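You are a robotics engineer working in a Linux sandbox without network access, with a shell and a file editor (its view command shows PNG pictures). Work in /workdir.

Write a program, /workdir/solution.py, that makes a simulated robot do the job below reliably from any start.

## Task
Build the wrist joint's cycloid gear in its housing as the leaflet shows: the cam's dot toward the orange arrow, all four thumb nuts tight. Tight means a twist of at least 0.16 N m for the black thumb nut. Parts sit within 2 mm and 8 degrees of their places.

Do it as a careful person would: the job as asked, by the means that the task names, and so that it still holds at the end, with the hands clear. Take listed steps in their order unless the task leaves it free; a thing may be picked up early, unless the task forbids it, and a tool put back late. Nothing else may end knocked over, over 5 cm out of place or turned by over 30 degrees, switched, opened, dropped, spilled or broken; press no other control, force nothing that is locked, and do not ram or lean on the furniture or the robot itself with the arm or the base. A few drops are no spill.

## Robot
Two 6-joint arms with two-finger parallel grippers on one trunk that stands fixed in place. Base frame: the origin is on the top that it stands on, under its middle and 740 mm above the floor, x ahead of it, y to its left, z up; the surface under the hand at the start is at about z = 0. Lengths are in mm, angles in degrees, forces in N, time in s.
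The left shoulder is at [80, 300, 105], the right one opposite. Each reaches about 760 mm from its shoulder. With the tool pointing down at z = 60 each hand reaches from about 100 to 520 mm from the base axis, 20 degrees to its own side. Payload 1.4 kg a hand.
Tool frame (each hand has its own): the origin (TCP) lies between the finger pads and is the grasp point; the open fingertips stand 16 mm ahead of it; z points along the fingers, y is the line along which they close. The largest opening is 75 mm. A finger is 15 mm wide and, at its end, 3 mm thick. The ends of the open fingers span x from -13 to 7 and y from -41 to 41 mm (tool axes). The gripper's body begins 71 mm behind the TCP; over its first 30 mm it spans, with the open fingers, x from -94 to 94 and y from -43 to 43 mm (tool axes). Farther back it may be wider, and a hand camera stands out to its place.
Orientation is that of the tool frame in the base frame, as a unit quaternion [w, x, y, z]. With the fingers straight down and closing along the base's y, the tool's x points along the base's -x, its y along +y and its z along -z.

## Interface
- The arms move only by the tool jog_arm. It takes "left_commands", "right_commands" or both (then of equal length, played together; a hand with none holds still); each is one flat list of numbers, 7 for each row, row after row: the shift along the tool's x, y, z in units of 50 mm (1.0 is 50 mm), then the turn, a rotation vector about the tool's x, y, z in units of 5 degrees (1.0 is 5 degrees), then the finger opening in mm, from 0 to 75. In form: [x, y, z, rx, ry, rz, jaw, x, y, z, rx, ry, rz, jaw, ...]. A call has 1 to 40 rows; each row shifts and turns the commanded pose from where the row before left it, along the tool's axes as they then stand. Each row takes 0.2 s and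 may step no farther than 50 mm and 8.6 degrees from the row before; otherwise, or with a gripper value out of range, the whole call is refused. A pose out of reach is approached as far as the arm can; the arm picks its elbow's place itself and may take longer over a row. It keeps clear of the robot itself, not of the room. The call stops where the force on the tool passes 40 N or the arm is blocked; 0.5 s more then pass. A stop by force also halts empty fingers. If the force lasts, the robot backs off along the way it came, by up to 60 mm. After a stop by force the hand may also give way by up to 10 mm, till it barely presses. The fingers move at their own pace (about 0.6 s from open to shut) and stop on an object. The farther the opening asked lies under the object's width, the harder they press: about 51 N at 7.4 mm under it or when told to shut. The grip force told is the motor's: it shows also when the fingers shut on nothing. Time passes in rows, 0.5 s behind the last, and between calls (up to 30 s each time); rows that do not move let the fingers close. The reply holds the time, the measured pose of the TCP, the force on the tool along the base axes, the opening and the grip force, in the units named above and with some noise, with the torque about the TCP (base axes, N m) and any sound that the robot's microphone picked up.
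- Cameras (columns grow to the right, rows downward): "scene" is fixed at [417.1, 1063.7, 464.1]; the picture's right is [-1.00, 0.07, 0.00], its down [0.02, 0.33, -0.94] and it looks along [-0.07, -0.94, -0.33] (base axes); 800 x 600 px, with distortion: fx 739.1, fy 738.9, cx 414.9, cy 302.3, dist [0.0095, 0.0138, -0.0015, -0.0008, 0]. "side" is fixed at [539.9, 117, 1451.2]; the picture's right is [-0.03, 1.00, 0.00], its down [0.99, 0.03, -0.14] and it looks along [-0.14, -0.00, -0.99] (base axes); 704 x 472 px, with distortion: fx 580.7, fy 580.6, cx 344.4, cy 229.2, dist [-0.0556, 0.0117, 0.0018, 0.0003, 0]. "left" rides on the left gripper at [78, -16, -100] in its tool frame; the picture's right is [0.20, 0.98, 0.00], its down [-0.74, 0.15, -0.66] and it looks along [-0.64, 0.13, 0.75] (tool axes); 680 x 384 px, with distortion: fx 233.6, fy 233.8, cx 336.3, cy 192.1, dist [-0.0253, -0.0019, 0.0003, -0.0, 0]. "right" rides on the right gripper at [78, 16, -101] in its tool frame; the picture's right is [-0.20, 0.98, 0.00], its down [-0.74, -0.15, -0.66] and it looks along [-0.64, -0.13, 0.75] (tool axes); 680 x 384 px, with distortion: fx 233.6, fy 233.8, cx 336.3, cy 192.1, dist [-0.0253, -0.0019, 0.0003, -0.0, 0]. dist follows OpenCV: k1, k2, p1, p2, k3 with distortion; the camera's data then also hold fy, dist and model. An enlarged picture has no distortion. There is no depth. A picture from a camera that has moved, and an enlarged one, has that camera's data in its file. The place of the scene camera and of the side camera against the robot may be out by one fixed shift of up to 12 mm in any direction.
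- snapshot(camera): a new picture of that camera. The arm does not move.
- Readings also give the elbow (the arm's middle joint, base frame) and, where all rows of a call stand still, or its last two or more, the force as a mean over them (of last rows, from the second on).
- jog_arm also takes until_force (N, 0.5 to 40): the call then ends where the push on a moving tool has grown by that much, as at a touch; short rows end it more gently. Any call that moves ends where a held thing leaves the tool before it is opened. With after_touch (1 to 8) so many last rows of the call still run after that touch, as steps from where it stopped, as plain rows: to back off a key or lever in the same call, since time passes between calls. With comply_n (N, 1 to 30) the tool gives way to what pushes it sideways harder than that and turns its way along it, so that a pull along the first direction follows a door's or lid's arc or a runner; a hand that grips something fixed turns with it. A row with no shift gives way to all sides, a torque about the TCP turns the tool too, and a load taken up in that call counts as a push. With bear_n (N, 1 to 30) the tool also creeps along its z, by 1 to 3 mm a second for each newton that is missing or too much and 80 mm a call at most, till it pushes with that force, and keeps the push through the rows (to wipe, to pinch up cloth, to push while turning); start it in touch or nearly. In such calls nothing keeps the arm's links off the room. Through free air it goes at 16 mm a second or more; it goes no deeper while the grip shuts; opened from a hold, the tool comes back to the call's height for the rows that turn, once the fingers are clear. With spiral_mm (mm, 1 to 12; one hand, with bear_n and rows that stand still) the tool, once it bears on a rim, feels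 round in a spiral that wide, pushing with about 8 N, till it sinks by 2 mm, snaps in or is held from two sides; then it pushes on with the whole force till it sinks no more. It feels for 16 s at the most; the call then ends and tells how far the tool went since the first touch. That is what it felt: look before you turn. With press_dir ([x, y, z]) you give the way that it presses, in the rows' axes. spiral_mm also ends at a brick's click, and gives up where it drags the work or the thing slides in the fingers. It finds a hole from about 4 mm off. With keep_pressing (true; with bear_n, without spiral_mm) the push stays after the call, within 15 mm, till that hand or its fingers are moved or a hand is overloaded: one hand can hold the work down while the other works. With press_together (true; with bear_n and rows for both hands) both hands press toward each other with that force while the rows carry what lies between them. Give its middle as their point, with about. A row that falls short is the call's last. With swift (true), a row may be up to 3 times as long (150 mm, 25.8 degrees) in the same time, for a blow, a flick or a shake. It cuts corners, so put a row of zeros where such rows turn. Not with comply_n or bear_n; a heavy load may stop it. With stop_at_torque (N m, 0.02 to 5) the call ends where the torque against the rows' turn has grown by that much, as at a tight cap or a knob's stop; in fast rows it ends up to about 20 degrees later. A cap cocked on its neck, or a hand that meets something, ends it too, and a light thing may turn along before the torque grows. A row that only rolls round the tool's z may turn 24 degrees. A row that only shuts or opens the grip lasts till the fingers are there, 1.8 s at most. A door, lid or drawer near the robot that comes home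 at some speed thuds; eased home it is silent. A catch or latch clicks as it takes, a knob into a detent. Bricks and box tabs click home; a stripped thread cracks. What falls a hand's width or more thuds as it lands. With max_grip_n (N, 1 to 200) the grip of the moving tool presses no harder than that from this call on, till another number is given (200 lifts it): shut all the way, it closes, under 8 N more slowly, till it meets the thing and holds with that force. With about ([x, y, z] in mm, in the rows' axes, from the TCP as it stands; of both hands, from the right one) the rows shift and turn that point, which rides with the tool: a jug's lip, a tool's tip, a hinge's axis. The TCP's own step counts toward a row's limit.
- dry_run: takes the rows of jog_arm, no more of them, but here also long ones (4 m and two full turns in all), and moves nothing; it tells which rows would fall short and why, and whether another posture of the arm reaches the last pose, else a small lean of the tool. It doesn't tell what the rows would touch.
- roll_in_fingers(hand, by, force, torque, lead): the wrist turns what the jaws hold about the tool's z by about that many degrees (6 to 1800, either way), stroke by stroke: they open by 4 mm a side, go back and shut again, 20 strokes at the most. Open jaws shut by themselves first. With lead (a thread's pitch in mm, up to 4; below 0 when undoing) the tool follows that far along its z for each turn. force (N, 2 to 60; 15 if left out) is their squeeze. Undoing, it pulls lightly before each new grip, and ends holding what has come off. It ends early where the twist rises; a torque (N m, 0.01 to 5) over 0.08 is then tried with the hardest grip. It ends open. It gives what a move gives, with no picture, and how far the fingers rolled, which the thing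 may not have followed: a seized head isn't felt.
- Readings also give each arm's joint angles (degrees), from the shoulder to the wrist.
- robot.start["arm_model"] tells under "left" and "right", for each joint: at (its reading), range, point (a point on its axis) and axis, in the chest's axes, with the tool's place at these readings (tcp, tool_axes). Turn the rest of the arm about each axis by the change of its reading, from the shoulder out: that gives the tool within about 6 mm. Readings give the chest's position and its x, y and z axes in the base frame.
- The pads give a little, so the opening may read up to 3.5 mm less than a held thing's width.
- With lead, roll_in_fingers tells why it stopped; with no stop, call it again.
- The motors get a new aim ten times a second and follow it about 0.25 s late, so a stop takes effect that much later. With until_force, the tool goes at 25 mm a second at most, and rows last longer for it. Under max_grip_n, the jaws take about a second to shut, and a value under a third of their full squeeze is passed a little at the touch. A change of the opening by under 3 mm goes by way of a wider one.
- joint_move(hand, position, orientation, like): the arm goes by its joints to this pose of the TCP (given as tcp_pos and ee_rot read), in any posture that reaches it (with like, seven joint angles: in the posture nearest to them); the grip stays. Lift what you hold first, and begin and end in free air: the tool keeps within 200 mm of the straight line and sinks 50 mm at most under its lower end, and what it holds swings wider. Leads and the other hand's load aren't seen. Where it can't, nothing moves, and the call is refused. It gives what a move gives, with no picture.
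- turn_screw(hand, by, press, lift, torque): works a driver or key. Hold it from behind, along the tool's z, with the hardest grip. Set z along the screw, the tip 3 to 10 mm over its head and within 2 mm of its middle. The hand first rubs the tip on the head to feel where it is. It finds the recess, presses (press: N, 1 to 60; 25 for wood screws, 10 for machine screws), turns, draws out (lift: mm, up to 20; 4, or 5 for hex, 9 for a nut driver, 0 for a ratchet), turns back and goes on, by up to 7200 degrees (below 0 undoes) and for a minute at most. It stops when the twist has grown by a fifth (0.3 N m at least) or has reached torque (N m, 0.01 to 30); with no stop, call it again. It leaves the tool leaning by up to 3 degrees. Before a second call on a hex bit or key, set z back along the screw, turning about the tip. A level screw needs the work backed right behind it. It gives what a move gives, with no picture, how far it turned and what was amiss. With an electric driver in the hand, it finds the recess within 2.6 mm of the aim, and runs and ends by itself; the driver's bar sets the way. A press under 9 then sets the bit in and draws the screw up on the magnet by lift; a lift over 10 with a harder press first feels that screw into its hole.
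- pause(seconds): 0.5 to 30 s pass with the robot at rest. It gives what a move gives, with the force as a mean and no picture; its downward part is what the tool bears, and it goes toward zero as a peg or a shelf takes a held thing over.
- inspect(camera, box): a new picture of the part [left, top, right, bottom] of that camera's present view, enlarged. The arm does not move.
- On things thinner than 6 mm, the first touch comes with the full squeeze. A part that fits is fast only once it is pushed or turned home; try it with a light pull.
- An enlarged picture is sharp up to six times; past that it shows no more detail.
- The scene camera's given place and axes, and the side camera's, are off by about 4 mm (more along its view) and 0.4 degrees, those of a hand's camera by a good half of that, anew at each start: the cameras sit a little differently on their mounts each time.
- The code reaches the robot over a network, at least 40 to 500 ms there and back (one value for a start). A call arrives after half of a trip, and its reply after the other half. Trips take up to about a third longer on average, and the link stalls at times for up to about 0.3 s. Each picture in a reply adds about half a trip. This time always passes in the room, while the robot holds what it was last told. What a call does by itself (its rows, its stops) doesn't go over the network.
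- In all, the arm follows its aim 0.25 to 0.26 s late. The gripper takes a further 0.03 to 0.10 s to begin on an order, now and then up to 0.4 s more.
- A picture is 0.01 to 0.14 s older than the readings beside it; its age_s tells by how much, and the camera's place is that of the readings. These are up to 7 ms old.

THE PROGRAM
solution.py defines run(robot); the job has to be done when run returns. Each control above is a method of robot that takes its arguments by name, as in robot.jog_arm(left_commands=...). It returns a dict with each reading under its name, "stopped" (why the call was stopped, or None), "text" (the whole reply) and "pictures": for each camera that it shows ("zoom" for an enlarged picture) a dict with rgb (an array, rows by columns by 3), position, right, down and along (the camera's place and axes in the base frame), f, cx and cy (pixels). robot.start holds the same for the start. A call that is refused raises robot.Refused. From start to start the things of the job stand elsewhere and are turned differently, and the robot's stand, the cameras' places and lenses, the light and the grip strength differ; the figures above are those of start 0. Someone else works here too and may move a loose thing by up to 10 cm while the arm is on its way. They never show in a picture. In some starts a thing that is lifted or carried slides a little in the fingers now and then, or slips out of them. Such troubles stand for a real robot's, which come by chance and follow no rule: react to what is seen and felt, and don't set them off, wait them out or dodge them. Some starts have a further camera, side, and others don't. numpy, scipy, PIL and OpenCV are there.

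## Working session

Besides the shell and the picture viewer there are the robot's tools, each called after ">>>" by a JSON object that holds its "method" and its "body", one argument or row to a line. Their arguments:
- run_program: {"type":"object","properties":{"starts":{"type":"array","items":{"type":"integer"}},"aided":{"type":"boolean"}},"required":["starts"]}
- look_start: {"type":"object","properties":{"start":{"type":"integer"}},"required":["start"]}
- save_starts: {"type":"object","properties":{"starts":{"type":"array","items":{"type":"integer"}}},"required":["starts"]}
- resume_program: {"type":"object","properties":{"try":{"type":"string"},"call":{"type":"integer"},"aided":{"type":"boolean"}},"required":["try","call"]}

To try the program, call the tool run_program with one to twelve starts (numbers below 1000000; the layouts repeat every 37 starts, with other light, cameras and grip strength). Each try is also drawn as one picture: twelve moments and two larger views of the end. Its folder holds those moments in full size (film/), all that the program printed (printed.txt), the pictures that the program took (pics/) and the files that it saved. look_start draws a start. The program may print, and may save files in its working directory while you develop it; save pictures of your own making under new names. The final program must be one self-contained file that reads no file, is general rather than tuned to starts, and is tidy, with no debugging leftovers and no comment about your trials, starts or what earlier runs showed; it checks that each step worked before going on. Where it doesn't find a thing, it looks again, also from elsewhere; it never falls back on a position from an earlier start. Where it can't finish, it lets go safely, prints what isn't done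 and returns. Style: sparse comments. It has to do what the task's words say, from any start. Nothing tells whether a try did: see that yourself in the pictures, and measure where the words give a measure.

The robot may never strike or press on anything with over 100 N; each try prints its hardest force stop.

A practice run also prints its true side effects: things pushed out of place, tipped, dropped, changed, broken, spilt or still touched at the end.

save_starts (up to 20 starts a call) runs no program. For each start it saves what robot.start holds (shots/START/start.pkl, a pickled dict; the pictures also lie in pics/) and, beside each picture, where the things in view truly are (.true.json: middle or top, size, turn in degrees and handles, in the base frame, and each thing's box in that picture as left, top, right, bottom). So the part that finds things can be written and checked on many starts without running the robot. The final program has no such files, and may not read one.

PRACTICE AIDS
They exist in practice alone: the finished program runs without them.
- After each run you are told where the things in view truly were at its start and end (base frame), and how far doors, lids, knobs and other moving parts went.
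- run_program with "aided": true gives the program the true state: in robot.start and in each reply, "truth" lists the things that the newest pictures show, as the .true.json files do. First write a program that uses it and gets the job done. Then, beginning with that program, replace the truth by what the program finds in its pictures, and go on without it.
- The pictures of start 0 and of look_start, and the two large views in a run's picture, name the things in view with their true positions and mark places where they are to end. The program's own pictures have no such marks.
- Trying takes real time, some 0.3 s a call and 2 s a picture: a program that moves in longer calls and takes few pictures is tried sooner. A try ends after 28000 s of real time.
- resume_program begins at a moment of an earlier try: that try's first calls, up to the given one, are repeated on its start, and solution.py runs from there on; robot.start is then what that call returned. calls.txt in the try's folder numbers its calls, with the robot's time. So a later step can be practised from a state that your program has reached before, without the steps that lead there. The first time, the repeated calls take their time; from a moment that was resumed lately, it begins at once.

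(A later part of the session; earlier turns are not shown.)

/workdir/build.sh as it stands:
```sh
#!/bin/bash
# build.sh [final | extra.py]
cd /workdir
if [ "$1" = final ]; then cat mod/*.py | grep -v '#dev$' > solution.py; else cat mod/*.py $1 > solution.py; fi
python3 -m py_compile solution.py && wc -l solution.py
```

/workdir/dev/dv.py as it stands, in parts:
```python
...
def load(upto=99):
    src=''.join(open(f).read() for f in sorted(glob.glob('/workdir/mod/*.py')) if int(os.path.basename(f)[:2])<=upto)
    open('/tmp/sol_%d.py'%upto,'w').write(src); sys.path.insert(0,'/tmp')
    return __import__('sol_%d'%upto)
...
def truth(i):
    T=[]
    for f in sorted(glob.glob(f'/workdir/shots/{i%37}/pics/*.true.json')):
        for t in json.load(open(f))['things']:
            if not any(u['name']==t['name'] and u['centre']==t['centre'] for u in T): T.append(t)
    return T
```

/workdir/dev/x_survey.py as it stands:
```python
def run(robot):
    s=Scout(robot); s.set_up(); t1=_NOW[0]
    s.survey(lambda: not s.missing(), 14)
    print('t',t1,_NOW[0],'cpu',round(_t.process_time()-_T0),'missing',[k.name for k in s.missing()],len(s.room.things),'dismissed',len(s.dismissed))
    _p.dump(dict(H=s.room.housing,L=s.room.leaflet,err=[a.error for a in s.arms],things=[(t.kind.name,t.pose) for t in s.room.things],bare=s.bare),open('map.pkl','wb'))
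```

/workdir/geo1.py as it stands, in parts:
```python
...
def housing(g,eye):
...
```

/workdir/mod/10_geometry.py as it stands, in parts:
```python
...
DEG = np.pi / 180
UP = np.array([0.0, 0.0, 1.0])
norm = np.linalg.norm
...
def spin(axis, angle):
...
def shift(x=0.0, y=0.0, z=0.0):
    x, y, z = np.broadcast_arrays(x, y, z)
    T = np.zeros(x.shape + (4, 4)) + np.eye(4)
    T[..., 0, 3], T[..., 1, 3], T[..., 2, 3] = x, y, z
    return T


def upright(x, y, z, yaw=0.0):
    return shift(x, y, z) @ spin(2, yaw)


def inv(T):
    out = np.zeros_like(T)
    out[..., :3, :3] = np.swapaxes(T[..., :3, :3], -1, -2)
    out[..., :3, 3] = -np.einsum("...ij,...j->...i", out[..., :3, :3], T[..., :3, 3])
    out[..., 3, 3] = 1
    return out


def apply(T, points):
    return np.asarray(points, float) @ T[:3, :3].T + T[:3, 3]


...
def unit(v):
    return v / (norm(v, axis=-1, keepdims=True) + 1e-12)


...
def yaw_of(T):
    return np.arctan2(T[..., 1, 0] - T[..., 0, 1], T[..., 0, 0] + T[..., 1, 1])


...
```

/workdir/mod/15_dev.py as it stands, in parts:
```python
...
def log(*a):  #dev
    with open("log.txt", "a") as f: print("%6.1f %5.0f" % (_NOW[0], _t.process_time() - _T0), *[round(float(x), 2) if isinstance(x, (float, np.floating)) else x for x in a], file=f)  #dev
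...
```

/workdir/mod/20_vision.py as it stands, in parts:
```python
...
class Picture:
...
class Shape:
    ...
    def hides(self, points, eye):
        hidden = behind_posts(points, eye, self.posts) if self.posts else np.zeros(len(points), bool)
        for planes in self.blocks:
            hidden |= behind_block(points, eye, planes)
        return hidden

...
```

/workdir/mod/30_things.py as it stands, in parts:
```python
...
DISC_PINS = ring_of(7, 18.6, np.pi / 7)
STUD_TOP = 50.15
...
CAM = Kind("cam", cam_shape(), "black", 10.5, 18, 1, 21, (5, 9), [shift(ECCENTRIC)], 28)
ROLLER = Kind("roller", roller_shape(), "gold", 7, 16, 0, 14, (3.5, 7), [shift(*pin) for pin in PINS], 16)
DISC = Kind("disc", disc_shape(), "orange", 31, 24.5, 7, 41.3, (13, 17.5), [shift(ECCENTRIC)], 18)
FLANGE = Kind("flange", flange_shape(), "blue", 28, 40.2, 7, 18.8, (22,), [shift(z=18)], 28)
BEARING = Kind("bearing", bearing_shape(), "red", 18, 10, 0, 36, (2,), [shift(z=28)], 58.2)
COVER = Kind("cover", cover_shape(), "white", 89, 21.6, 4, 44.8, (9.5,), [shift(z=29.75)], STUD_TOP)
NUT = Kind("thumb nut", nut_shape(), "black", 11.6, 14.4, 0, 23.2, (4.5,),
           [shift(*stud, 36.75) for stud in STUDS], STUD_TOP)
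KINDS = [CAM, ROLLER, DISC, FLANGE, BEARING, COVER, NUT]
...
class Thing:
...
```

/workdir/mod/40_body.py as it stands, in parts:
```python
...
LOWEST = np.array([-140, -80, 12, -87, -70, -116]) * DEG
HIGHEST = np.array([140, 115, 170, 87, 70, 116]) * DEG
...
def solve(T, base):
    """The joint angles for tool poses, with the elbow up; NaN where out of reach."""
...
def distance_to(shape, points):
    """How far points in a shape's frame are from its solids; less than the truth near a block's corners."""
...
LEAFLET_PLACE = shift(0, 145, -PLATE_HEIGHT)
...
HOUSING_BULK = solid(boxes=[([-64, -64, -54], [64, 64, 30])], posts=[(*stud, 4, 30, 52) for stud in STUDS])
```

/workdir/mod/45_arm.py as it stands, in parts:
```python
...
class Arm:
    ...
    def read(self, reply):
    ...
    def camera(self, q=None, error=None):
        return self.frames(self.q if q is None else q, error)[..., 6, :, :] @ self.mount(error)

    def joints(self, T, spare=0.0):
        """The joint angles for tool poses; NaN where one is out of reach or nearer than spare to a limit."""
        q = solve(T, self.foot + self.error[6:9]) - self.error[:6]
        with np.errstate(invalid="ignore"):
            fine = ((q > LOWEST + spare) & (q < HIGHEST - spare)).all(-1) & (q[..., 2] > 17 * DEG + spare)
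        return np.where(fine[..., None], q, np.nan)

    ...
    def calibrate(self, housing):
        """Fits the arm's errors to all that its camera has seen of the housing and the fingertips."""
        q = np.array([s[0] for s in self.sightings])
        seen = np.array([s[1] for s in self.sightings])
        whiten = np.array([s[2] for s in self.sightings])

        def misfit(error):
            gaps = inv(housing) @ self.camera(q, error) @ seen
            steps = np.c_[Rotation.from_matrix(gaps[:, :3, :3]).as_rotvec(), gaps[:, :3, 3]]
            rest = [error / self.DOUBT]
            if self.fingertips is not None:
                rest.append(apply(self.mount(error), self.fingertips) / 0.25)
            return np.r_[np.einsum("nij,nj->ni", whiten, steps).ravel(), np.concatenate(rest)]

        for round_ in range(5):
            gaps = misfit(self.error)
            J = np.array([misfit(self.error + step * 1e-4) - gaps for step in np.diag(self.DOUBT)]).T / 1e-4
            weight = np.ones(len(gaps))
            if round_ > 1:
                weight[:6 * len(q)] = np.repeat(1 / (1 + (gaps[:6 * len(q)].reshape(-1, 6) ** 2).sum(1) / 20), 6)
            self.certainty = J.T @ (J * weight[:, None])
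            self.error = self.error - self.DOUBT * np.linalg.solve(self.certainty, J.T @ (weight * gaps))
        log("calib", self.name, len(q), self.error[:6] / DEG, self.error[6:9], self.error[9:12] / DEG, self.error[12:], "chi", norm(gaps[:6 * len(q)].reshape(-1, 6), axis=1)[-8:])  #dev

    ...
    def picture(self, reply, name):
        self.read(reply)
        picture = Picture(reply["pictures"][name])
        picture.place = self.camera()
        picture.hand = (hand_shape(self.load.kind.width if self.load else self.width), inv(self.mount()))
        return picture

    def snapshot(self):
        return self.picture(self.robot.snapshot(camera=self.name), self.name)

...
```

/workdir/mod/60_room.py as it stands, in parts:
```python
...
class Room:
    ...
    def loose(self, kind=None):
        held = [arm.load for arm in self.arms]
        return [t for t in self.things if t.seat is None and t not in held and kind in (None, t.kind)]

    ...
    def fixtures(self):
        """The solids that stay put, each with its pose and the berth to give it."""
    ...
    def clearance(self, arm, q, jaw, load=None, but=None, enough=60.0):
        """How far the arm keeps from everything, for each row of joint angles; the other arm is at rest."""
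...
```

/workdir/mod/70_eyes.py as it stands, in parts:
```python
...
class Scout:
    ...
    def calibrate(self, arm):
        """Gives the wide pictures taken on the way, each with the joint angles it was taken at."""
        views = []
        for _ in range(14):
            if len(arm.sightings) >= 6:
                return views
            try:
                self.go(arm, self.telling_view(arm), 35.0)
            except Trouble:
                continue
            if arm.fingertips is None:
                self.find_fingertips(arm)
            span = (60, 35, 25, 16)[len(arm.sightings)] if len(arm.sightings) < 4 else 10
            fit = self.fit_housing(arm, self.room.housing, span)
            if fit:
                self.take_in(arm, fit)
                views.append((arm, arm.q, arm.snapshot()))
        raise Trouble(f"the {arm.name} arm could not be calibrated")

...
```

```bash
cd /workdir; cat dev/safe.py; ls runs; ls runs/009_start0; cat runs/009_start0/log.txt; cat runs/009_start0/calls.txt | head -20
```

```text
from dv import *
S=load(60); from sol_60 import *
G=pickle.load(open('gt.pkl','rb'))
class R: pass
rooms=[]
for st in range(37):
    r=R(); r.start=pickle.load(open(f'/workdir/shots/{st}/start.pkl','rb')); arms=[Arm(r,h) for h in ('left','right')]; room=Room(arms); H=G[st][0]; room.housing=upright(H[0,3],H[1,3],54,yaw_of(H)); x=(inv(H)@G[st][1])[0,3]; room.leaflet=room.housing@LEAFLET_PLACE@shift(x); rooms.append(room)
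print('start',np.percentile([r.clearance(a,a.q,75) for r in rooms for a in r.arms],[0,5,20]))
for q in ([-25,100,72],[-21,110,61],[-30,105,80],[-35,100,85],[-35,110,80],[-40,105,85],[-30,95,85],[-45,110,85]):
    o=[]
    for az in (-20,0,20,40):
        g=[];vis=[]
        for r in rooms:
            v=0
            for a in r.arms:
                qq=np.array([-a.side*az,*q,0,0])*DEG; g.append(r.clearance(a,np.linspace(a.q,qq,8)[1:],75,enough=99).min() if az==0 else r.clearance(a,qq,75,enough=99)[0])
                p=a.lens; p.place=a.camera(qq); p.hand=(hand_shape(75),inv(a.mount())); v=max(v,unhidden(p,apply(r.housing,np.c_[np.r_[ring_of(8,70),ring_of(8,40)],np.zeros(16)]),[]).mean())
            vis.append(v)
        o.append((az,int(min(g)),int((np.array(vis)>.8).sum())))
    print(q,np.round(a.tool(np.array([0,*q,0,0])*DEG)[[0,2],3]),o)
003_start6
004_start0
005_start0
005_start1
005_start2
005_start7
006_start0
006_start2
007_start0
007_start18
007_start19
007_start2
007_start20
007_start21
007_start28
007_start34
007_start35
007_start4
007_start7
007_start9
008_start0
009_start0
009_start18
calls.txt
film
film.png
pics
printed.txt
solution.py
1 3.6 s jog_arm
2 6.4 s jog_arm
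3 7.4 s jog_arm
4 9.8 s jog_arm
5 10.1 s snapshotcat: runs/009_start0/log.txt: No such file or directory
```

View /workdir/start0/pics/000_scene.png

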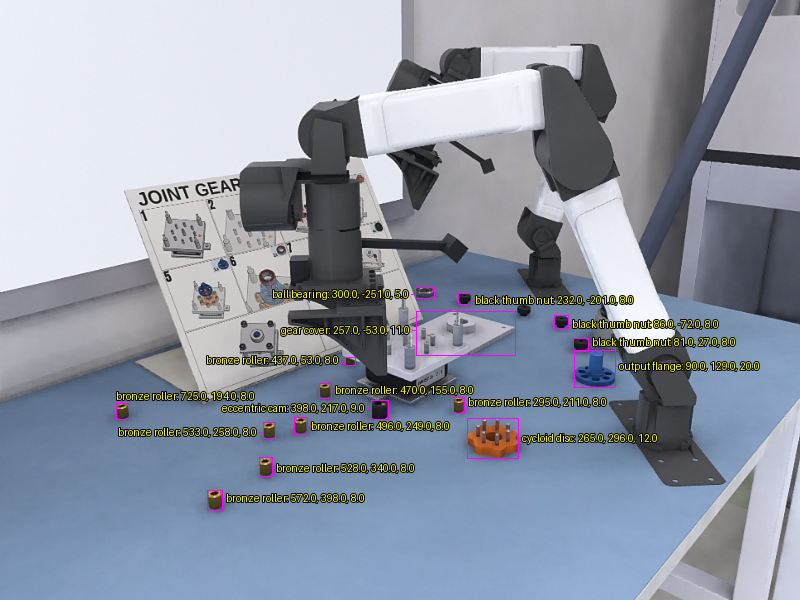

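```bash
cd /workdir && python3 - <<'E'
import re
s=open('mod/45_arm.py').read()
s=s.replace('''        self.read(reply)
        picture = Picture(reply["pictures"][name])
        picture.place = self.camera()
''','''        picture = Picture(reply["pictures"][name])
        told = picture.told @ inv(self.told_mount)
        q = solve(told, self.foot)
        if abs(q - self.q).max() < 3 * DEG:
            self.told, self.q = told, q
        picture.place = self.camera()
''')
open('mod/45_arm.py','w').write(s)
E
./build.sh dev/x_survey.py
```

```text
1301 solution.py
```

>>> {"method": "run_program", "body": {
  "starts": [0,18]
}}

```text
start 0: the program ran to its end; ended at 122 s after 73 calls; force stops 0; side effects: none; picture: runs/010_start0/film.png
truly, at the start (base frame, mm): eccentric cam middle [398.0, 217.0, 9.0], turned 151.0 degrees; bronze roller middle [437.0, 53.0, 8.0], turned 129.0 degrees; bronze roller middle [470.0, 155.0, 8.0], turned -99.0 degrees; bronze roller middle [725.0, 194.0, 8.0], turned -50.0 degrees; bronze roller middle [533.0, 258.0, 8.0], turned -103.0 degrees; bronze roller middle [496.0, 249.0, 8.0], turned -144.0 degrees; bronze roller middle [528.0, 340.0, 8.0], turned 64.0 degrees; bronze roller middle [295.0, 211.0, 8.0], turned -171.0 degrees; bronze roller middle [572.0, 398.0, 8.0], turned -78.0 degrees; cycloid disc middle [265.0, 296.0, 12.0], turned 118.0 degrees; output flange middle [90.0, 129.0, 20.0], turned 153.0 degrees; ball bearing middle [300.0, -251.0, 5.0], turned -135.0 degrees; gear cover middle [257.0, -53.0, 11.0], turned -133.0 degrees; black thumb nut middle [81.0, 27.0, 8.0], turned -90.0 degrees; black thumb nut middle [86.0, -72.0, 8.0], turned 84.0 degrees; black thumb nut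 middle [232.0, -201.0, 8.0], turned -112.0 degrees
truly, at the end (base frame, mm): eccentric cam middle [398.0, 217.0, 9.0], turned 151.0 degrees; bronze roller middle [437.0, 53.0, 8.0], turned 129.0 degrees; bronze roller middle [470.0, 155.0, 8.0], turned -99.0 degrees; bronze roller middle [725.0, 194.0, 8.0], turned -50.0 degrees; bronze roller middle [533.0, 258.0, 8.0], turned -103.0 degrees; bronze roller middle [496.0, 249.0, 8.0], turned -144.0 degrees; bronze roller middle [528.0, 340.0, 8.0], turned 64.0 degrees; bronze roller middle [295.0, 211.0, 8.0], turned -171.0 degrees; bronze roller middle [572.0, 398.0, 8.0], turned -78.0 degrees; cycloid disc middle [265.0, 296.0, 12.0], turned 118.0 degrees; output flange middle [90.0, 129.0, 20.0], turned 153.0 degrees; ball bearing middle [300.0, -251.0, 5.0], turned -135.0 degrees; gear cover middle [257.0, -53.0, 11.0], turned -133.0 degrees; black thumb nut middle [81.0, 27.0, 8.0], turned -90.0 degrees; black thumb nut middle [86.0, -72.0, 8.0], turned 84.0 degrees; black thumb nut middle [232.0, -201.0, 8.0], turned -112.0 degrees
t 75.1 119.3 cpu 31 missing [] 17 dismissed 5

start 18: the program ran to its end; ended at 126 s after 83 calls; force stops 0; side effects: none; picture: runs/010_start18/film.png
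truly, at the start (base frame, mm): eccentric cam middle [288.0, -176.0, 9.0], turned -165.0 degrees; bronze roller middle [506.0, -46.0, 8.0], turned -115.0 degrees; bronze roller middle [171.0, 59.0, 8.0], turned 145.0 degrees; bronze roller middle [325.0, -191.0, 8.0], turned -130.0 degrees; bronze roller middle [297.0, 283.0, 8.0], turned 161.0 degrees; bronze roller middle [79.0, 136.0, 8.0], turned -154.0 degrees; bronze roller middle [140.0, 90.0, 8.0], turned 40.0 degrees; bronze roller middle [318.0, 12.0, 8.0], turned -67.0 degrees; bronze roller middle [293.0, 100.0, 8.0], turned 88.0 degrees; cycloid disc middle [240.0, -96.0, 12.0], turned 15.0 degrees; output flange middle [678.0, -270.0, 20.0], turned 168.0 degrees; ball bearing middle [337.0, -301.0, 5.0], turned -158.0 degrees; gear cover middle [507.0, -193.0, 11.0], turned 53.0 degrees; black thumb nut middle [773.0, -135.0, 8.0], turned 138.0 degrees; black thumb nut middle [485.0, -371.0, 8.0], turned -73.0 degrees; black thumb nut middle [642.0, -420.0, 8.0], turned 68.0 degrees
truly, at the end (base frame, mm): eccentric cam middle [288.0, -176.0, 9.0], turned -165.0 degrees; bronze roller middle [506.0, -46.0, 8.0], turned -115.0 degrees; bronze roller middle [171.0, 59.0, 8.0], turned 145.0 degrees; bronze roller middle [325.0, -191.0, 8.0], turned -130.0 degrees; bronze roller middle [297.0, 283.0, 8.0], turned 161.0 degrees; bronze roller middle [79.0, 136.0, 8.0], turned -154.0 degrees; bronze roller middle [140.0, 90.0, 8.0], turned 40.0 degrees; bronze roller middle [318.0, 12.0, 8.0], turned -67.0 degrees; bronze roller middle [293.0, 100.0, 8.0], turned 88.0 degrees; cycloid disc middle [240.0, -96.0, 12.0], turned 15.0 degrees; output flange middle [678.0, -270.0, 20.0], turned 168.0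 degrees; ball bearing middle [337.0, -301.0, 5.0], turned -158.0 degrees; gear cover middle [507.0, -193.0, 11.0], turned 53.0 degrees; black thumb nut middle [773.0, -135.0, 8.0], turned 138.0 degrees; black thumb nut middle [485.0, -371.0, 8.0], turned -73.0 degrees; black thumb nut middle [642.0, -420.0, 8.0], turned 68.0 degrees
t 75.9 124.0 cpu 34 missing [] 17 dismissed 8
```

```bash
cd /workdir && cut -c1-220 runs/010_start0/log.txt
```

```text
   8.6     3 housing left 0.88 763 [-0.07 -3.1  -1.67 -1.41  3.71 -0.29] 1
   8.6     3 calib left 1 [-1.12 -0.79 -0.4  -0.26 -2.89  0.42] [ -9.17 -12.36  -2.32] [-0.02  0.    0.03] [-0.5  -0.18 -0.21] chi [0.07]
   8.6     3 calib left 1 [ 0.19 -0.51 -0.33 -0.63 -2.81  0.6 ] [-2.34 -0.2  -1.88] [-0.01  0.01  0.01] [-0.02 -0.09 -0.06] chi [0.03]
   8.6     3 calib left 1 [ 0.14 -0.37 -0.29 -0.81 -2.73  0.72] [-1.12  0.1  -1.67] [-0.01  0.01  0.01] [ 0.   -0.07 -0.02] chi [0.02]
   8.6     3 calib left 1 [ 0.08 -0.29 -0.28 -0.91 -2.69  0.79] [-0.57  0.04 -1.56] [-0.01  0.01  0.02] [ 0.   -0.06 -0.  ] chi [0.02]
  16.5     4 tips left 0.83 [-0.55 -2.38  1.2 ] 2
  16.5     5 housing left 0.88 671 [  0.28   0.01   0.52 -16.25  -5.01   2.97] 3
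  16.5     5 calib left 2 [-3.01  1.19 -4.16  2.26 -3.84 -1.59] [  6.11   2.99 -12.19] [-0.55  0.29  0.2 ] [ 0.66 -1.13 -1.01] chi [3.39 3.84]
  16.5     5 calib left 2 [-0.03  1.2  -4.24  2.35 -3.85 -1.62] [  0.16  -0.36 -12.45] [-0.56  0.29  0.2 ] [ 0.66 -1.14 -1.01] chi [3.37 3.8 ]
  16.5     5 calib left 2 [-0.    1.2  -4.24  2.35 -3.85 -1.62] [  0.    -0.   -12.46] [-0.56  0.29  0.2 ] [ 0.66 -1.14 -1.01] chi [3.37 3.8 ]
  16.5     5 calib left 2 [-0.    1.2  -4.24  2.35 -3.85 -1.62] [  0.    -0.   -12.46] [-0.56  0.29  0.2 ] [ 0.66 -1.14 -1.01] chi [3.37 3.8 ]
  22.3     6 housing left 0.9 729 [ 0.09  0.37 -0.13 -3.    2.39  0.58] 4
  22.3     7 calib left 3 [ 0.04  1.08 -3.06  1.4  -3.85 -1.6 ] [-2.11  0.15 -8.57] [-0.54  0.32  0.12] [ 0.66 -1.1  -0.88] chi [4.08 5.55 3.24]
  22.3     7 calib left 3 [ 0.    1.08 -3.06  1.4  -3.85 -1.6 ] [-0.01  0.   -8.57] [-0.54  0.32  0.12] [ 0.66 -1.1  -0.88] chi [4.08 5.56 3.24]
  22.3     7 calib left 3 [-0.    1.08 -3.06  1.4  -3.85 -1.6 ] [-0.    0.   -8.57] [-0.54  0.32  0.12] [ 0.66 -1.1  -0.88] chi [4.08 5.56 3.24]
  22.3     7 calib left 3 [-0.    1.08 -3.06  1.4  -3.85 -1.6 ] [-0.    0.   -8.57] [-0.54  0.32  0.12] [ 0.66 -1.1  -0.88] chi [4.08 5.56 3.24]
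  30.2     8 housing left 0.89 679 [ 0.06 -0.61 -0.06  2.54  2.15  0.69] 5
  30.2     8 calib left 4 [-0.24  0.86 -2.42  0.98 -4.04 -2.02] [ 0.38  1.25 -7.63] [-0.42  0.3   0.31] [ 0.55 -0.87 -0.92] chi [5.93 7.2  1.77 4.8 ]
  30.2     8 calib left 4 [-0.    0.86 -2.42  0.98 -4.04 -2.02] [ 0.    0.   -7.63] [-0.42  0.3   0.31] [ 0.55 -0.87 -0.92] chi [5.93 7.2  1.77 4.8 ]
  30.2     8 calib left 4 [-0.    0.86 -2.42  0.98 -4.04 -2.02] [ 0.    0.   -7.63] [-0.42  0.3   0.31] [ 0.55 -0.87 -0.92] chi [5.93 7.2  1.77 4.8 ]
  30.2     8 calib left 4 [-0.    0.86 -2.42  0.98 -4.04 -2.02] [-0.    0.   -7.63] [-0.42  0.3   0.31] [ 0.55 -0.87 -0.92] chi [5.93 7.2  1.77 4.8 ]
  34.9     9 housing left 0.88 728 [-0.42 -0.24  0.06 -0.24 -0.88 -2.24] 6
  34.9     9 calib left 5 [ 0.01  0.93 -2.91  1.21 -3.95 -1.91] [-0.6   0.08 -9.31] [-0.51  0.44  0.28] [ 0.33 -0.99 -0.88] chi [2.96 8.65 2.38 6.75 2.46]
  34.9     9 calib left 5 [ 0.    0.93 -2.91  1.21 -3.95 -1.91] [-0.    0.   -9.31] [-0.51  0.44  0.28] [ 0.33 -0.99 -0.88] chi [2.96 8.65 2.38 6.75 2.46]
  34.9     9 calib left 5 [ 0.    0.93 -2.91  1.21 -3.95 -1.91] [-0.    0.   -9.31] [-0.51  0.44  0.28] [ 0.33 -0.99 -0.88] chi [2.96 8.65 2.38 6.75 2.46]
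  34.9     9 calib left 5 [ 0.    0.93 -2.91  1.21 -3.95 -1.91] [-0.   -0.   -9.31] [-0.51  0.44  0.28] [ 0.33 -0.99 -0.88] chi [2.96 8.65 2.38 6.75 2.46]
  38.0     9 housing left 0.88 773 [ 0.69 -0.12 -0.14  2.29  2.16  0.75] 7
  38.0     9 calib left 6 [-0.03  0.96 -2.76  1.13 -4.07 -1.94] [ 0.18  0.12 -8.42] [-0.41  0.38  0.25] [ 0.47 -0.85 -0.96] chi [4.41 7.98 2.24 5.69 4.89 4.76]
  38.0     9 calib left 6 [-0.    0.96 -2.76  1.13 -4.07 -1.94] [ 0.    0.   -8.42] [-0.41  0.38  0.25] [ 0.47 -0.85 -0.96] chi [4.41 7.98 2.24 5.69 4.89 4.76]
  38.0     9 calib left 6 [-0.    0.96 -2.76  1.13 -4.07 -1.94] [ 0.    0.   -8.42] [-0.41  0.38  0.25] [ 0.47 -0.85 -0.96] chi [4.41 7.98 2.24 5.69 4.89 4.76]
  38.0     9 calib left 6 [-0.    0.96 -2.76  1.13 -4.07 -1.94] [ 0.    0.   -8.42] [-0.41  0.38  0.25] [ 0.47 -0.85 -0.96] chi [4.41 7.98 2.24 5.69 4.89 4.76]
  45.9     9 tips right 0.87 [ 4.93  2.17 -2.3 ] 8
  45.9    11 housing right 0.82 680 [ -1.84   1.76   0.24  12.43 -21.44  11.92] 9
  45.9    11 calib right 1 [-0.73  1.25  0.17  0.18  1.48 -1.07] [10.24  6.72  3.83] [-0.06 -0.02 -0.02] [-0.31  1.84  5.08] chi [0.05]
  45.9    11 calib left 6 [-0.49  0.96 -2.76  1.13 -4.07 -1.94] [-2.59 -3.32 -8.42] [-0.41  0.38  0.25] [ 0.47 -0.84 -0.96] chi [4.41 7.98 2.24 5.69 4.89 4.76]
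  45.9    11 calib right 1 [-0.82  0.82  0.36  0.52  1.6  -0.68] [6.2  3.18 2.04] [-0.07 -0.02 -0.02] [-0.32  1.82  5.08] chi [0.03]
  45.9    11 calib left 6 [-0.78  0.96 -2.76  1.13 -4.07 -1.94] [-2.88 -3.23 -8.42] [-0.41  0.38  0.25] [ 0.47 -0.84 -0.96] chi [4.41 7.98 2.24 5.69 4.89 4.76]
  45.9    11 calib right 1 [-0.83  0.69  0.42  0.65  1.69 -0.41] [4.74 2.46 1.56] [-0.07 -0.02 -0.01] [-0.32  1.81  5.08] chi [0.03]
  45.9    11 calib left 6 [-0.95  0.96 -2.76  1.13 -4.07 -1.94] [-2.96 -2.84 -8.42] [-0.41  0.38  0.25] [ 0.47 -0.84 -0.96] chi [4.41 7.98 2.24 5.69 4.89 4.76]
  45.9    11 calib right 1 [-0.83  0.64  0.44  0.71  1.74 -0.25] [4.02 2.28 1.38] [-0.07 -0.02 -0.01] [-0.32  1.81  5.08] chi [0.02]
  54.2    13 housing right 0.83 773 [ 0.   -0.37 -0.17  1.24 -5.42  0.5 ] 10
  54.2    13 calib right 2 [ 0.78 -0.06  0.41  1.71  2.29  1.24] [14.79 -1.8  -2.83] [ 0.03 -0.05 -0.04] [-0.25  1.98  5.07] chi [0.68 0.77]
  54.2    13 calib left 6 [-1.99  0.96 -2.76  1.13 -4.07 -1.94] [-3.44 -0.42 -8.42] [-0.41  0.38  0.25] [ 0.47 -0.85 -0.96] chi [4.42 7.97 2.24 5.69 4.89 4.76]
  54.2    13 calib right 2 [-0.23 -0.06  0.4   1.72  2.3   1.26] [ 3.55  0.31 -2.86] [ 0.03 -0.06 -0.03] [-0.24  2.    5.08] chi [0.68 0.75]
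  54.2    13 calib left 6 [-2.    0.96 -2.76  1.13 -4.07 -1.94] [-3.43 -0.36 -8.42] [-0.41  0.38  0.25] [ 0.47 -0.85 -0.96] chi [4.42 7.96 2.24 5.69 4.89 4.76]
  54.2    13 calib right 2 [-0.25 -0.06  0.4   1.72  2.3   1.26] [ 3.43  0.36 -2.86] [ 0.03 -0.06 -0.03] [-0.24  2.    5.08] chi [0.68 0.75]
  54.2    13 calib left 6 [-2.    0.96 -2.76  1.13 -4.07 -1.94] [-3.43 -0.36 -8.42] [-0.41  0.38  0.25] [ 0.47 -0.85 -0.96] chi [4.42 7.96 2.24 5.69 4.89 4.76]
  54.2    13 calib right 2 [-0.25 -0.06  0.4   1.72  2.3   1.26] [ 3.43  0.36 -2.86] [ 0.03 -0.06 -0.03] [-0.24  2.    5.08] chi [0.68 0.75]
  58.9    14 housing right 0.81 776 [-0.48  0.08 -0.32 -0.68  2.01 -0.02] 11
  58.9    14 calib right 3 [-0.39  0.03  0.47  1.57  2.21  1.06] [ 2.51  0.52 -2.11] [-0.01 -0.07 -0.03] [-0.22  1.92  5.09] chi [1.47 1.77 5.21]
  58.9    14 calib left 6 [-1.92  0.96 -2.76  1.13 -4.07 -1.94] [-3.39 -0.44 -8.42] [-0.41  0.38  0.25] [ 0.47 -0.85 -0.96] chi [4.41 7.97 2.24 5.69 4.89 4.76]
  58.9    14 calib right 3 [-0.31  0.03  0.47  1.57  2.21  1.06] [ 3.39  0.45 -2.11] [-0.01 -0.07 -0.03] [-0.22  1.92  5.09] chi [1.47 1.78 5.2 ]
  58.9    14 calib left 6 [-1.92  0.96 -2.76  1.13 -4.07 -1.94] [-3.39 -0.45 -8.42] [-0.41  0.38  0.25] [ 0.47 -0.85 -0.96] chi [4.41 7.97 2.24 5.69 4.89 4.76]
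  58.9    14 calib right 3 [-0.3   0.03  0.47  1.57  2.21  1.06] [ 3.39  0.45 -2.11] [-0.01 -0.07 -0.03] [-0.22  1.92  5.09] chi [1.47 1.78 5.2 ]
  58.9    14 calib left 6 [-1.92  0.96 -2.76  1.13 -4.07 -1.94] [-3.39 -0.45 -8.42] [-0.41  0.38  0.25] [ 0.47 -0.85 -0.96] chi [4.41 7.97 2.24 5.69 4.89 4.76]
  58.9    15 calib right 3 [-0.3   0.03  0.47  1.57  2.21  1.06] [ 3.39  0.45 -2.11] [-0.01 -0.07 -0.03] [-0.22  1.92  5.09] chi [1.47 1.78 5.2 ]
  64.6    16 housing right 0.78 752 [-0.76  0.12  0.05 -1.84 -1.26  0.84] 12
  64.6    16 calib right 4 [-0.21  0.12  0.39  1.64  2.28  1.14] [ 3.31  0.08 -1.86] [ 0.07 -0.08 -0.06] [-0.18  2.1   5.2 ] chi [2.72 2.28 4.96 7.03]
  64.6    16 calib left 6 [-1.93  0.96 -2.76  1.13 -4.07 -1.94] [-3.29 -0.26 -8.42] [-0.41  0.38  0.25] [ 0.47 -0.85 -0.96] chi [4.41 7.97 2.24 5.69 4.89 4.76]
  64.6    16 calib right 4 [-0.23  0.12  0.39  1.64  2.28  1.14] [ 3.29  0.26 -1.86] [ 0.07 -0.08 -0.06] [-0.18  2.1   5.2 ] chi [2.72 2.28 4.96 7.03]
  64.6    16 calib left 6 [-1.93  0.96 -2.76  1.13 -4.07 -1.94] [-3.29 -0.26 -8.42] [-0.41  0.38  0.25] [ 0.47 -0.85 -0.96] chi [4.41 7.97 2.24 5.69 4.89 4.76]
  64.6    16 calib right 4 [-0.23  0.12  0.39  1.64  2.28  1.14] [ 3.29  0.26 -1.86] [ 0.07 -0.08 -0.06] [-0.18  2.1   5.2 ] chi [2.72 2.28 4.96 7.03]
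  64.6    16 calib left 6 [-1.93  0.96 -2.76  1.13 -4.07 -1.94] [-3.29 -0.26 -8.42] [-0.41  0.38  0.25] [ 0.47 -0.85 -0.96] chi [4.41 7.97 2.24 5.69 4.89 4.76]
  64.6    16 calib right 4 [-0.23  0.12  0.39  1.64  2.28  1.14] [ 3.29  0.26 -1.86] [ 0.07 -0.08 -0.06] [-0.18  2.1   5.2 ] chi [2.72 2.28 4.96 7.03]
  71.3    16 housing right 0.85 714 [-0.5   0.08 -0.12 -2.29  1.83  0.4 ] 13
  71.3    16 calib right 5 [-0.2   0.03  0.46  1.74  2.34  1.02] [ 2.77  1.03 -1.64] [ 0.03 -0.16 -0.04] [-0.1   1.8   5.17] chi [5.12 3.92 3.86 5.85 6.03]
  71.3    16 calib left 6 [-1.9   0.96 -2.76  1.13 -4.07 -1.94] [-3.17 -0.65 -8.42] [-0.41  0.38  0.25] [ 0.47 -0.85 -0.96] chi [4.41 7.97 2.24 5.69 4.89 4.76]
  71.3    16 calib right 5 [-0.17  0.03  0.46  1.74  2.34  1.02] [ 3.17  0.65 -1.64] [ 0.03 -0.16 -0.04] [-0.1   1.8   5.17] chi [5.12 3.92 3.86 5.85 6.03]
  71.3    17 calib left 6 [-1.9   0.96 -2.76  1.13 -4.07 -1.94] [-3.17 -0.65 -8.42] [-0.41  0.38  0.25] [ 0.47 -0.85 -0.96] chi [4.41 7.97 2.24 5.69 4.89 4.76]
  71.3    17 calib right 5 [-0.17  0.03  0.46  1.74  2.34  1.02] [ 3.17  0.65 -1.64] [ 0.03 -0.16 -0.04] [-0.1   1.8   5.17] chi [5.12 3.92 3.86 5.85 6.03]
  71.3    17 calib left 6 [-1.9   0.96 -2.76  1.13 -4.07 -1.94] [-3.17 -0.65 -8.42] [-0.41  0.38  0.25] [ 0.47 -0.85 -0.96] chi [4.41 7.97 2.24 5.69 4.89 4.76]
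  71.3    17 calib right 5 [-0.17  0.03  0.46  1.74  2.34  1.02] [ 3.17  0.65 -1.64] [ 0.03 -0.16 -0.04] [-0.1   1.8   5.17] chi [5.12 3.92 3.86 5.85 6.03]
  75.1    17 housing right 0.87 722 [-0.46  0.2  -0.09  1.09 -0.94  1.68] 14
  75.1    17 calib right 6 [-0.2   0.28  0.63  1.39  2.34  0.93] [ 2.6  -0.11 -0.19] [ 0.01 -0.18 -0.03] [-0.1   1.69  5.1 ] chi [6.18 4.53 3.11 5.5  6.55 4.92]
  75.1    17 calib left 6 [-1.86  0.96 -2.76  1.13 -4.07 -1.94] [-3.09 -0.28 -8.42] [-0.41  0.38  0.25] [ 0.47 -0.85 -0.96] chi [4.41 7.97 2.24 5.69 4.89 4.76]
  75.1    17 calib right 6 [-0.16  0.28  0.63  1.39  2.34  0.93] [ 3.09  0.27 -0.19] [ 0.01 -0.18 -0.03] [-0.1   1.69  5.1 ] chi [6.18 4.53 3.11 5.5  6.55 4.91]
  75.1    17 calib left 6 [-1.86  0.96 -2.76  1.13 -4.07 -1.94] [-3.09 -0.27 -8.42] [-0.41  0.38  0.25] [ 0.47 -0.85 -0.96] chi [4.41 7.97 2.24 5.69 4.89 4.76]
  75.1    17 calib right 6 [-0.16  0.28  0.63  1.39  2.34  0.93] [ 3.09  0.27 -0.19] [ 0.01 -0.18 -0.03] [-0.1   1.69  5.1 ] chi [6.18 4.53 3.11 5.5  6.55 4.91]
  75.1    17 calib left 6 [-1.86  0.96 -2.76  1.13 -4.07 -1.94] [-3.09 -0.27 -8.42] [-0.41  0.38  0.25] [ 0.47 -0.85 -0.96] chi [4.41 7.97 2.24 5.69 4.89 4.76]
  75.1    17 calib right 6 [-0.16  0.28  0.63  1.39  2.34  0.93] [ 3.09  0.27 -0.19] [ 0.01 -0.18 -0.03] [-0.1   1.69  5.1 ] chi [6.18 4.53 3.11 5.5  6.55 4.91]
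  75.1    20 leaflet 0.49 610 [-0.65 -0.67 -0.97 -7.92  6.52  2.17] 15
  87.7    21   ident roller 0.89 100 [469.18 153.1   -1.45] -0.0 16
  87.7    21 blob gold [469.9 152.3   8. ] 0.98 roller
  87.7    21   ident roller 0.88 103 [723.88 190.92  -2.  ] -0.0 17
  87.7    21 blob gold [722.39 190.32   8.  ] 0.86 roller
  87.7    21   ident roller 0.92 100 [294.8  210.04  -1.19] 0.0 18
  87.7    21 blob gold [295.25 210.22   8.  ] 0.5 roller
  87.7    21   ident roller 0.83 101 [495.81 247.23  -1.64] -0.0 19
  87.7    21 blob gold [496.   246.31   8.  ] 0.85 roller
  87.7    21   ident roller 0.86 101 [533.37 256.21  -1.89] -0.0 20
  87.7    21 blob gold [533.33 255.19   8.  ] 0.94 roller
  87.7    22   ident disc 0.89 209 [264.31 297.93  -1.56] 14.69 21
  87.7    22 blob orange [253.88 282.57   9.  ] 0.25 disc
  87.7    22   ident flange 0.88 308 [ 87.37 129.67  -0.76] -1.8 22
  87.7    22 blob blue [ 92.54 130.24   9.  ] 0.61 flange
  87.7    23   ident cam 0.97 120 [397.75 215.79  -0.58] 150.59 23
  87.7    23   ident thumb nut 0.55 82 [397.51 216.38  -0.96] 0.0 24
  87.7    23 blob black [399.16 213.46   9.  ] 0.84 cam
  87.7    23   ident cam 0.29 48 [ 84.18 342.25  -0.16] 18.24 25
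  87.7    23   ident thumb nut 0.22 41 [ 86.   342.88  -0.02] 0.0 26
  87.7    23 blob black [ 95.53 344.13   9.  ] 0.3 None
  87.7    23 survey left [  8.65  -7.16  89.63  82.76  25.02 -78.1 ] ['roller', 'bearing', 'cover', 'thumb nut']
  97.9    24   ident roller 0.86 100 [530.67 337.82  -1.43] -0.0 27
  97.9    24 blob gold [531.   337.05   8.  ] 1.03 roller
  97.9    24   ident roller 0.94 101 [576.   396.19  -1.99] 0.0 28
  97.9    24 blob gold [575.56 394.45   8.  ] 0.99 roller
  97.9    25   ident cam 0.46 121 [ 87.26 -68.99   0.65] 166.67 29
  97.9    25   ident thumb nut 0.95 94 [ 86.31 -70.17   1.78] -0.0 30
  97.9    25 blob black [ 85.5  -71.59   9.  ] 0.81 thumb nut
  97.9    25   ident cam 0.5 121 [81.86 27.75 -0.14] -114.86 31
  97.9    25   ident thumb nut 0.96 93 [81.74 27.91  1.91] -0.0 32
  97.9    25 blob black [82.34 27.61  9.  ] 1.17 thumb nut
  97.9    26   ident cam 0.18 73 [105.34 258.53  -0.04] -19.57 33
  97.9    26   ident thumb nut 0.21 61 [ 89.48 259.03   0.  ] -0.0 34
  97.9    26 blob black [ 99.86 248.05   9.  ] 0.12 None
  97.9    26 survey left [   9.77    0.11   98.14   81.57   17.63 -109.02] ['roller', 'bearing', 'cover', 'thumb nut']
 111.5    27   ident bearing 0.89 169 [ 295.58 -256.13   -1.01] 0.0 35
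 111.5    27 blob red [ 297.94 -256.94    5.  ] 0.25 bearing
 111.5    27   ident cam 0.45 120 [ 225.09 -207.49    2.18] -52.62 36
 111.5    27   ident thumb nut 0.93 83 [ 226.57 -205.39   -0.12] -0.0 37
 111.5    27 blob black [ 225.89 -207.43    9.  ] 1.32 thumb nut
 111.5    27   ident cam 0.44 120 [ 132.55 -136.73    1.17] 127.19 38
 111.5    28   ident thumb nut 0.93 82 [ 131.85 -134.46   -0.2 ] 0.0 39
 111.5    28 blob black [ 131.97 -136.82    9.  ] 1.26 thumb nut
 111.5    28   ident cam 0.19 121 [ 394.16 -233.36    0.07] -156.47 40
 111.5    28   ident thumb nut 0.26 61 [ 404.91 -218.98    0.06] 0.0 41
 111.5    28 blob black [ 392.58 -227.68    9.  ] 0.58 None
 111.5    29   ident cover 0.71 279 [250.61 -60.91   1.27] 46.17 42
 111.5    29 blob white [243.08 -77.49   9.  ] 0.31 cover
 111.5    29 survey right [ 39.48 -34.24 119.2   78.27 -22.67 -34.96] ['roller']
 119.3    30   ident roller 0.72 101 [436.73  51.16  -1.19] 0.0 43
 119.3    30 blob gold [435.03  48.81   8.  ] 0.85 roller
 119.3    30   ident cam 0.26 121 [437.79  47.37  -0.45] 177.13 44
 119.3    30   ident thumb nut 0.29 83 [435.31  43.76  -0.01] -0.0 45
 119.3    30 blob black [421.08  38.05   9.  ] 0.07 None
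 119.3    31   ident cam 0.37 120 [ 47.04 245.    -0.23] 26.69 46
 119.3    31   ident thumb nut 0.29 68 [ 79.8  200.35   0.2 ] 0.0 47
 119.3    31 blob black [ 63.44 214.07   9.  ] 2.44 None
 119.3    31 survey right [ 81.34 -28.36 118.2   66.42  -3.64 -26.91] []
```

```bash
cd /workdir && python3 - <<'E'
s=open('mod/45_arm.py').read()
i=s.index('        log("calib"'); j=s.index('\n',i)
s=s[:i]+'        self.chi = norm(gaps[:6 * len(q)].reshape(-1, 6), axis=1)  #dev'+s[j:]
open('mod/45_arm.py','w').write(s)
s=open('mod/70_eyes.py').read()
s=s.replace('''            if len(arm.sightings) >= 6:
''','''            if len(arm.sightings) >= 6:
                log("calib", arm.name, arm.error[:6] / DEG, arm.error[6:9], arm.error[9:12] / DEG, arm.error[12:], "chi", arm.chi)  #dev
''')
open('mod/70_eyes.py','w').write(s)
E
cat > mod/75_plan.py <<'E'
# ---------------------------------------------------------------- choosing grasps

PITCHES = np.array([-24, -12, 0, 10, 18, 26, 34, 42, 50]) * DEG
HOVER = 42.0
SPARE_OPENING = 10.0


def grasp(tip, pitch, turn, offset=0.0):
    """The tool's pose in a part's frame, with the lowest corner of the fingertips at the height tip."""
    height = tip + 5 * np.cos(pitch) + 6.5 * abs(np.sin(pitch))
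    return spin(2, turn) @ shift(offset, 0, height) @ spin(1, np.pi - pitch) @ shift(-0.5, 0, -11)


def grasps(kind):
    """Rows of grasps that go evenly round a part, and how ill each row suits for setting it in."""
    count = {DISC: 7, FLANGE: 35}.get(kind, 36)
    # The disc is taken by two of its pins, as its rim has to go between the rollers.
    sides = ((0, DISC_PINS[1, 0]), (np.pi, -DISC_PINS[1, 0])) if kind is DISC else ((0, 0),)
    rows = [(rank, tip, pitch, *side) for rank, tip in enumerate(kind.tips) for pitch in PITCHES for side in sides]
    best = 22 * DEG if kind is COVER else 10 * DEG
    return (np.array([grasp(tip, pitch, first + np.arange(count) * 2 * np.pi / count, offset)
                      for _, tip, pitch, first, offset in rows]),
            np.array([0.8 * rank + ((pitch - best) / (18 * DEG)) ** 2 for rank, _, pitch, _, _ in rows]))


def backed_off(tools, distance):
    """Tool poses drawn back, halfway between upward and along the fingers."""
    return shift(*np.moveaxis(unit(UP - tools[..., :3, 2]) * distance, -1, 0)) @ tools


def alike(costs, kind):
    """For each grasp, the least cost among those that the part's symmetry makes the same."""
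    count = costs.shape[-1]
    folds = kind.folds or count
    return np.tile(costs.reshape(*costs.shape[:-1], folds, count // folds).min(-2), folds)


@dataclass
class Plan:
    cost: float
    arm: Arm = None
    thing: Thing = None
    grasp: np.ndarray = None
    stopover: np.ndarray = None


class Planner(Scout):
    def effort(self, arm, path, jaw, thing, watch):
        """What it costs to lead the tool along path (stages by poses), with the point watch in sight."""
        q = arm.joints(path.reshape(len(path), -1, 4, 4), 2.5 * DEG)
        cost = np.full(q.shape[1], np.inf)
        rows = np.nonzero(~np.isnan(q).any((0, 2)))[0]
        if len(rows):
            rows = rows[self.room.clearance(arm, q[0, rows], jaw, but=thing, enough=2) > 0.8]
        if len(rows):
            q = q[:, rows]
            gap = np.min([self.room.clearance(arm, stage, jaw, but=thing, enough=9) for stage in q[1:]], 0)
            spare = np.minimum(q - LOWEST, HIGHEST - q).min((0, 2))
            eyes = arm.camera(q[-1])[:, :3, 3]
            blind = HOUSING_BULK.hides(apply(inv(self.room.housing), eyes), apply(inv(self.room.housing), watch))
            cost[rows] = (np.where(gap > 1.5, (6 / gap.clip(1.5) - 1).clip(0) * 1.5, np.inf) + 3 * blind
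                          + (q[0, :, 4] / (35 * DEG)) ** 2 + 0.4 * (q[0, :, 5] / (90 * DEG)) ** 2
                          + (1 - spare / (8 * DEG)).clip(0))
        return cost.reshape(path.shape[1:-2])

    def table_effort(self, arm, thing, tools, pose):
        path = np.array([backed_off(tools, distance) for distance in (0, 5, 20, HOVER)])
        return self.effort(arm, path, thing.kind.width + SPARE_OPENING, thing, pose[:3, 3] + 6 * UP)

    def hover_height(self, kind, seat):
        """How far over its seat a part is clear of all that stands on the housing."""
        return (STUD_TOP if kind in (CAM, ROLLER, DISC, FLANGE, NUT) else BEARING.mouth) + 9 - kind.seats[seat][2, 3]

    def seat_effort(self, arm, thing, tools, seat):
        rise = self.hover_height(thing.kind, seat)
        path = np.array([shift(z=z) @ tools for z in (0, 4, rise / 3, rise * 2 / 3, rise)])
        return self.effort(arm, path, thing.kind.width + 5, thing, self.room.housing[:3, 3] + 200 * UP)

    def free_spots(self, thing, count):
        """Places of the table, seen to be bare, where a part may be put down within easy reach."""
        room, radius = self.room, thing.kind.radius
        gaps = np.full(len(self.cells), 45.0)
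        solids = [f[:2] for f in room.fixtures()] + [(HOUSING_BULK, room.housing)]
        for shape, pose in solids + [(t.kind.shape, t.pose) for t in room.loose() if t is not thing]:
            gaps = np.minimum(gaps, distance_to(shape, apply(inv(pose), self.cells + 3 * UP)) - radius)
        reach = np.array([norm(self.cells - arm.foot, axis=1) for arm in self.arms])
        near = min(self.arms, key=lambda arm: norm(arm.foot - thing.pose[:3, 3]))
        home = np.argmin([norm(arm.foot - room.housing[:3, 3]) for arm in self.arms])
        score = gaps / 12 - ((reach[home] - 330) / 150) ** 2 - ((reach[self.arms.index(near)] - 400) / 220) ** 2
        score -= norm(self.cells - thing.pose[:3, 3], axis=1) / 250
        score[~self.bare | (gaps < 14) | (self.cells[:, 0] < 60)] = -np.inf
        spots = []
        while len(spots) < count and np.isfinite(score.max()):
            spots.append(self.cells[score.argmax()])
            score[norm(self.cells - spots[-1], axis=1) < 70] = -np.inf
        return spots

    def plan(self, thing, seat):
        """The best way to bring a part to its seat: at once, or by way of another place on the table."""
        kind = thing.kind
        options, unsuited = grasps(kind)
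        target = self.room.housing @ kind.seats[seat]
        take = np.array([self.table_effort(arm, thing, thing.pose @ options, thing.pose) for arm in self.arms])
        take[:, :, :] += 0.1 * unsuited[:, None]
        fit = np.array([self.seat_effort(arm, thing, target @ options, seat) for arm in self.arms])
        fit = alike(fit, kind) + unsuited[:, None]
        fit += np.array([(norm(arm.foot - target[:3, 3]) / 450) ** 3 for arm in self.arms])[:, None, None]

        def best_of(costs, extra=0.0, stopover=None):
            arm, row, column = np.unravel_index(costs.argmin(), costs.shape)
            return Plan(costs.min() + extra, self.arms[arm], thing, options[row, column], stopover)

        best = best_of(take + fit)
        if best.cost > fit.min() + take.min() + 3:
            for spot in self.free_spots(thing, 5):
                pose = shift(*spot)
                there = np.array([self.table_effort(arm, thing, pose @ options, pose) for arm in self.arms])
                for turn in range(options.shape[1]):
                    turned = np.roll(there, -turn, -1)
                    other = best_of(take + 0.5 * turned, 2.5 + (turned + fit).min(),
                                    pose @ spin(2, turn * 2 * np.pi / options.shape[1]))
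                    best = min(best, other, key=lambda plan: plan.cost)
        return best


E
cat > dev/plan.py <<'E'
from dv import *
S=load(75); from sol_75 import *
G=pickle.load(open('gt.pkl','rb'))
class R: pass
NAMES={'eccentric cam':CAM,'bronze roller':ROLLER,'cycloid disc':DISC,'output flange':FLANGE,'ball bearing':BEARING,'gear cover':COVER,'black thumb nut':NUT}
def make(st,cls=Planner):
    r=R(); r.start=pickle.load(open(f'/workdir/shots/{st}/start.pkl','rb')); P=cls(r); room=P.room
    H=G[st][0]; room.housing=upright(H[0,3],H[1,3],54,yaw_of(H)); x=(inv(H)@G[st][1])[0,3]; room.leaflet=room.housing@LEAFLET_PLACE@shift(x)
    for t in truth(st):
        room.things.append(Thing(NAMES[t['name']],upright(*t['centre'][:2],0,t.get('turn_deg',t.get('yaw',0))*DEG)))
    P.bare[:]=(abs(apply(inv(room.housing),P.cells))[:,:2]<(450,290)).all(1)
    for a in P.arms: a.q=a.rest
    return P
if __name__=='__main__':
  for st in map(int,sys.argv[1:]):
    P=make(st); room=P.room; out=[]; t0=time.time()
    for kind in KINDS:
        for seat in range(len(kind.seats)):
            L=room.loose(kind)
            if not L: continue
            th=min(L,key=lambda t:norm(t.pose[:2,3]-room.housing[:2,3])); p=P.plan(th,seat)
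            pit=np.degrees(np.arctan2(p.grasp[:2,2]@-p.grasp[:2,0]/max(abs(p.grasp[2,2]),1e-3),-p.grasp[2,2]))
            d=min(norm(th.pose[:3,3]-a.foot) for a in P.arms)
            if p.cost>6.5: out.append('%s%s:%.0f/%.0f%s(d%d)'%(kind.name[:3],p.arm.name[0],p.cost,pit,'*'*(p.stopover is not None),d))
            th.seat=seat; th.pose=room.housing@kind.seats[seat]
    print(st,[int(norm(a.foot[:2]-room.housing[:2,3])) for a in P.arms],'%.0fs'%(time.time()-t0),*out,flush=True)
E
cd dev; python3 -c "
from dv import *
print(truth(0)[0])"; OMP_NUM_THREADS=1 python3 plan.py 0 1 18
```

```text
{'name': 'eccentric cam', 'centre': [398.0, 217.0, 9.0], 'size': [21.0, 21.0, 18.0], 'yaw': 151.0, 'tilt': 0, 'foot_top_z': [0.0, 18.0], 'box': [220, 70, 251, 101]}
0 [343, 515] 13s
1 [330, 470] 14s
18 [482, 396] 13s thul:inf/-24(d731)
```

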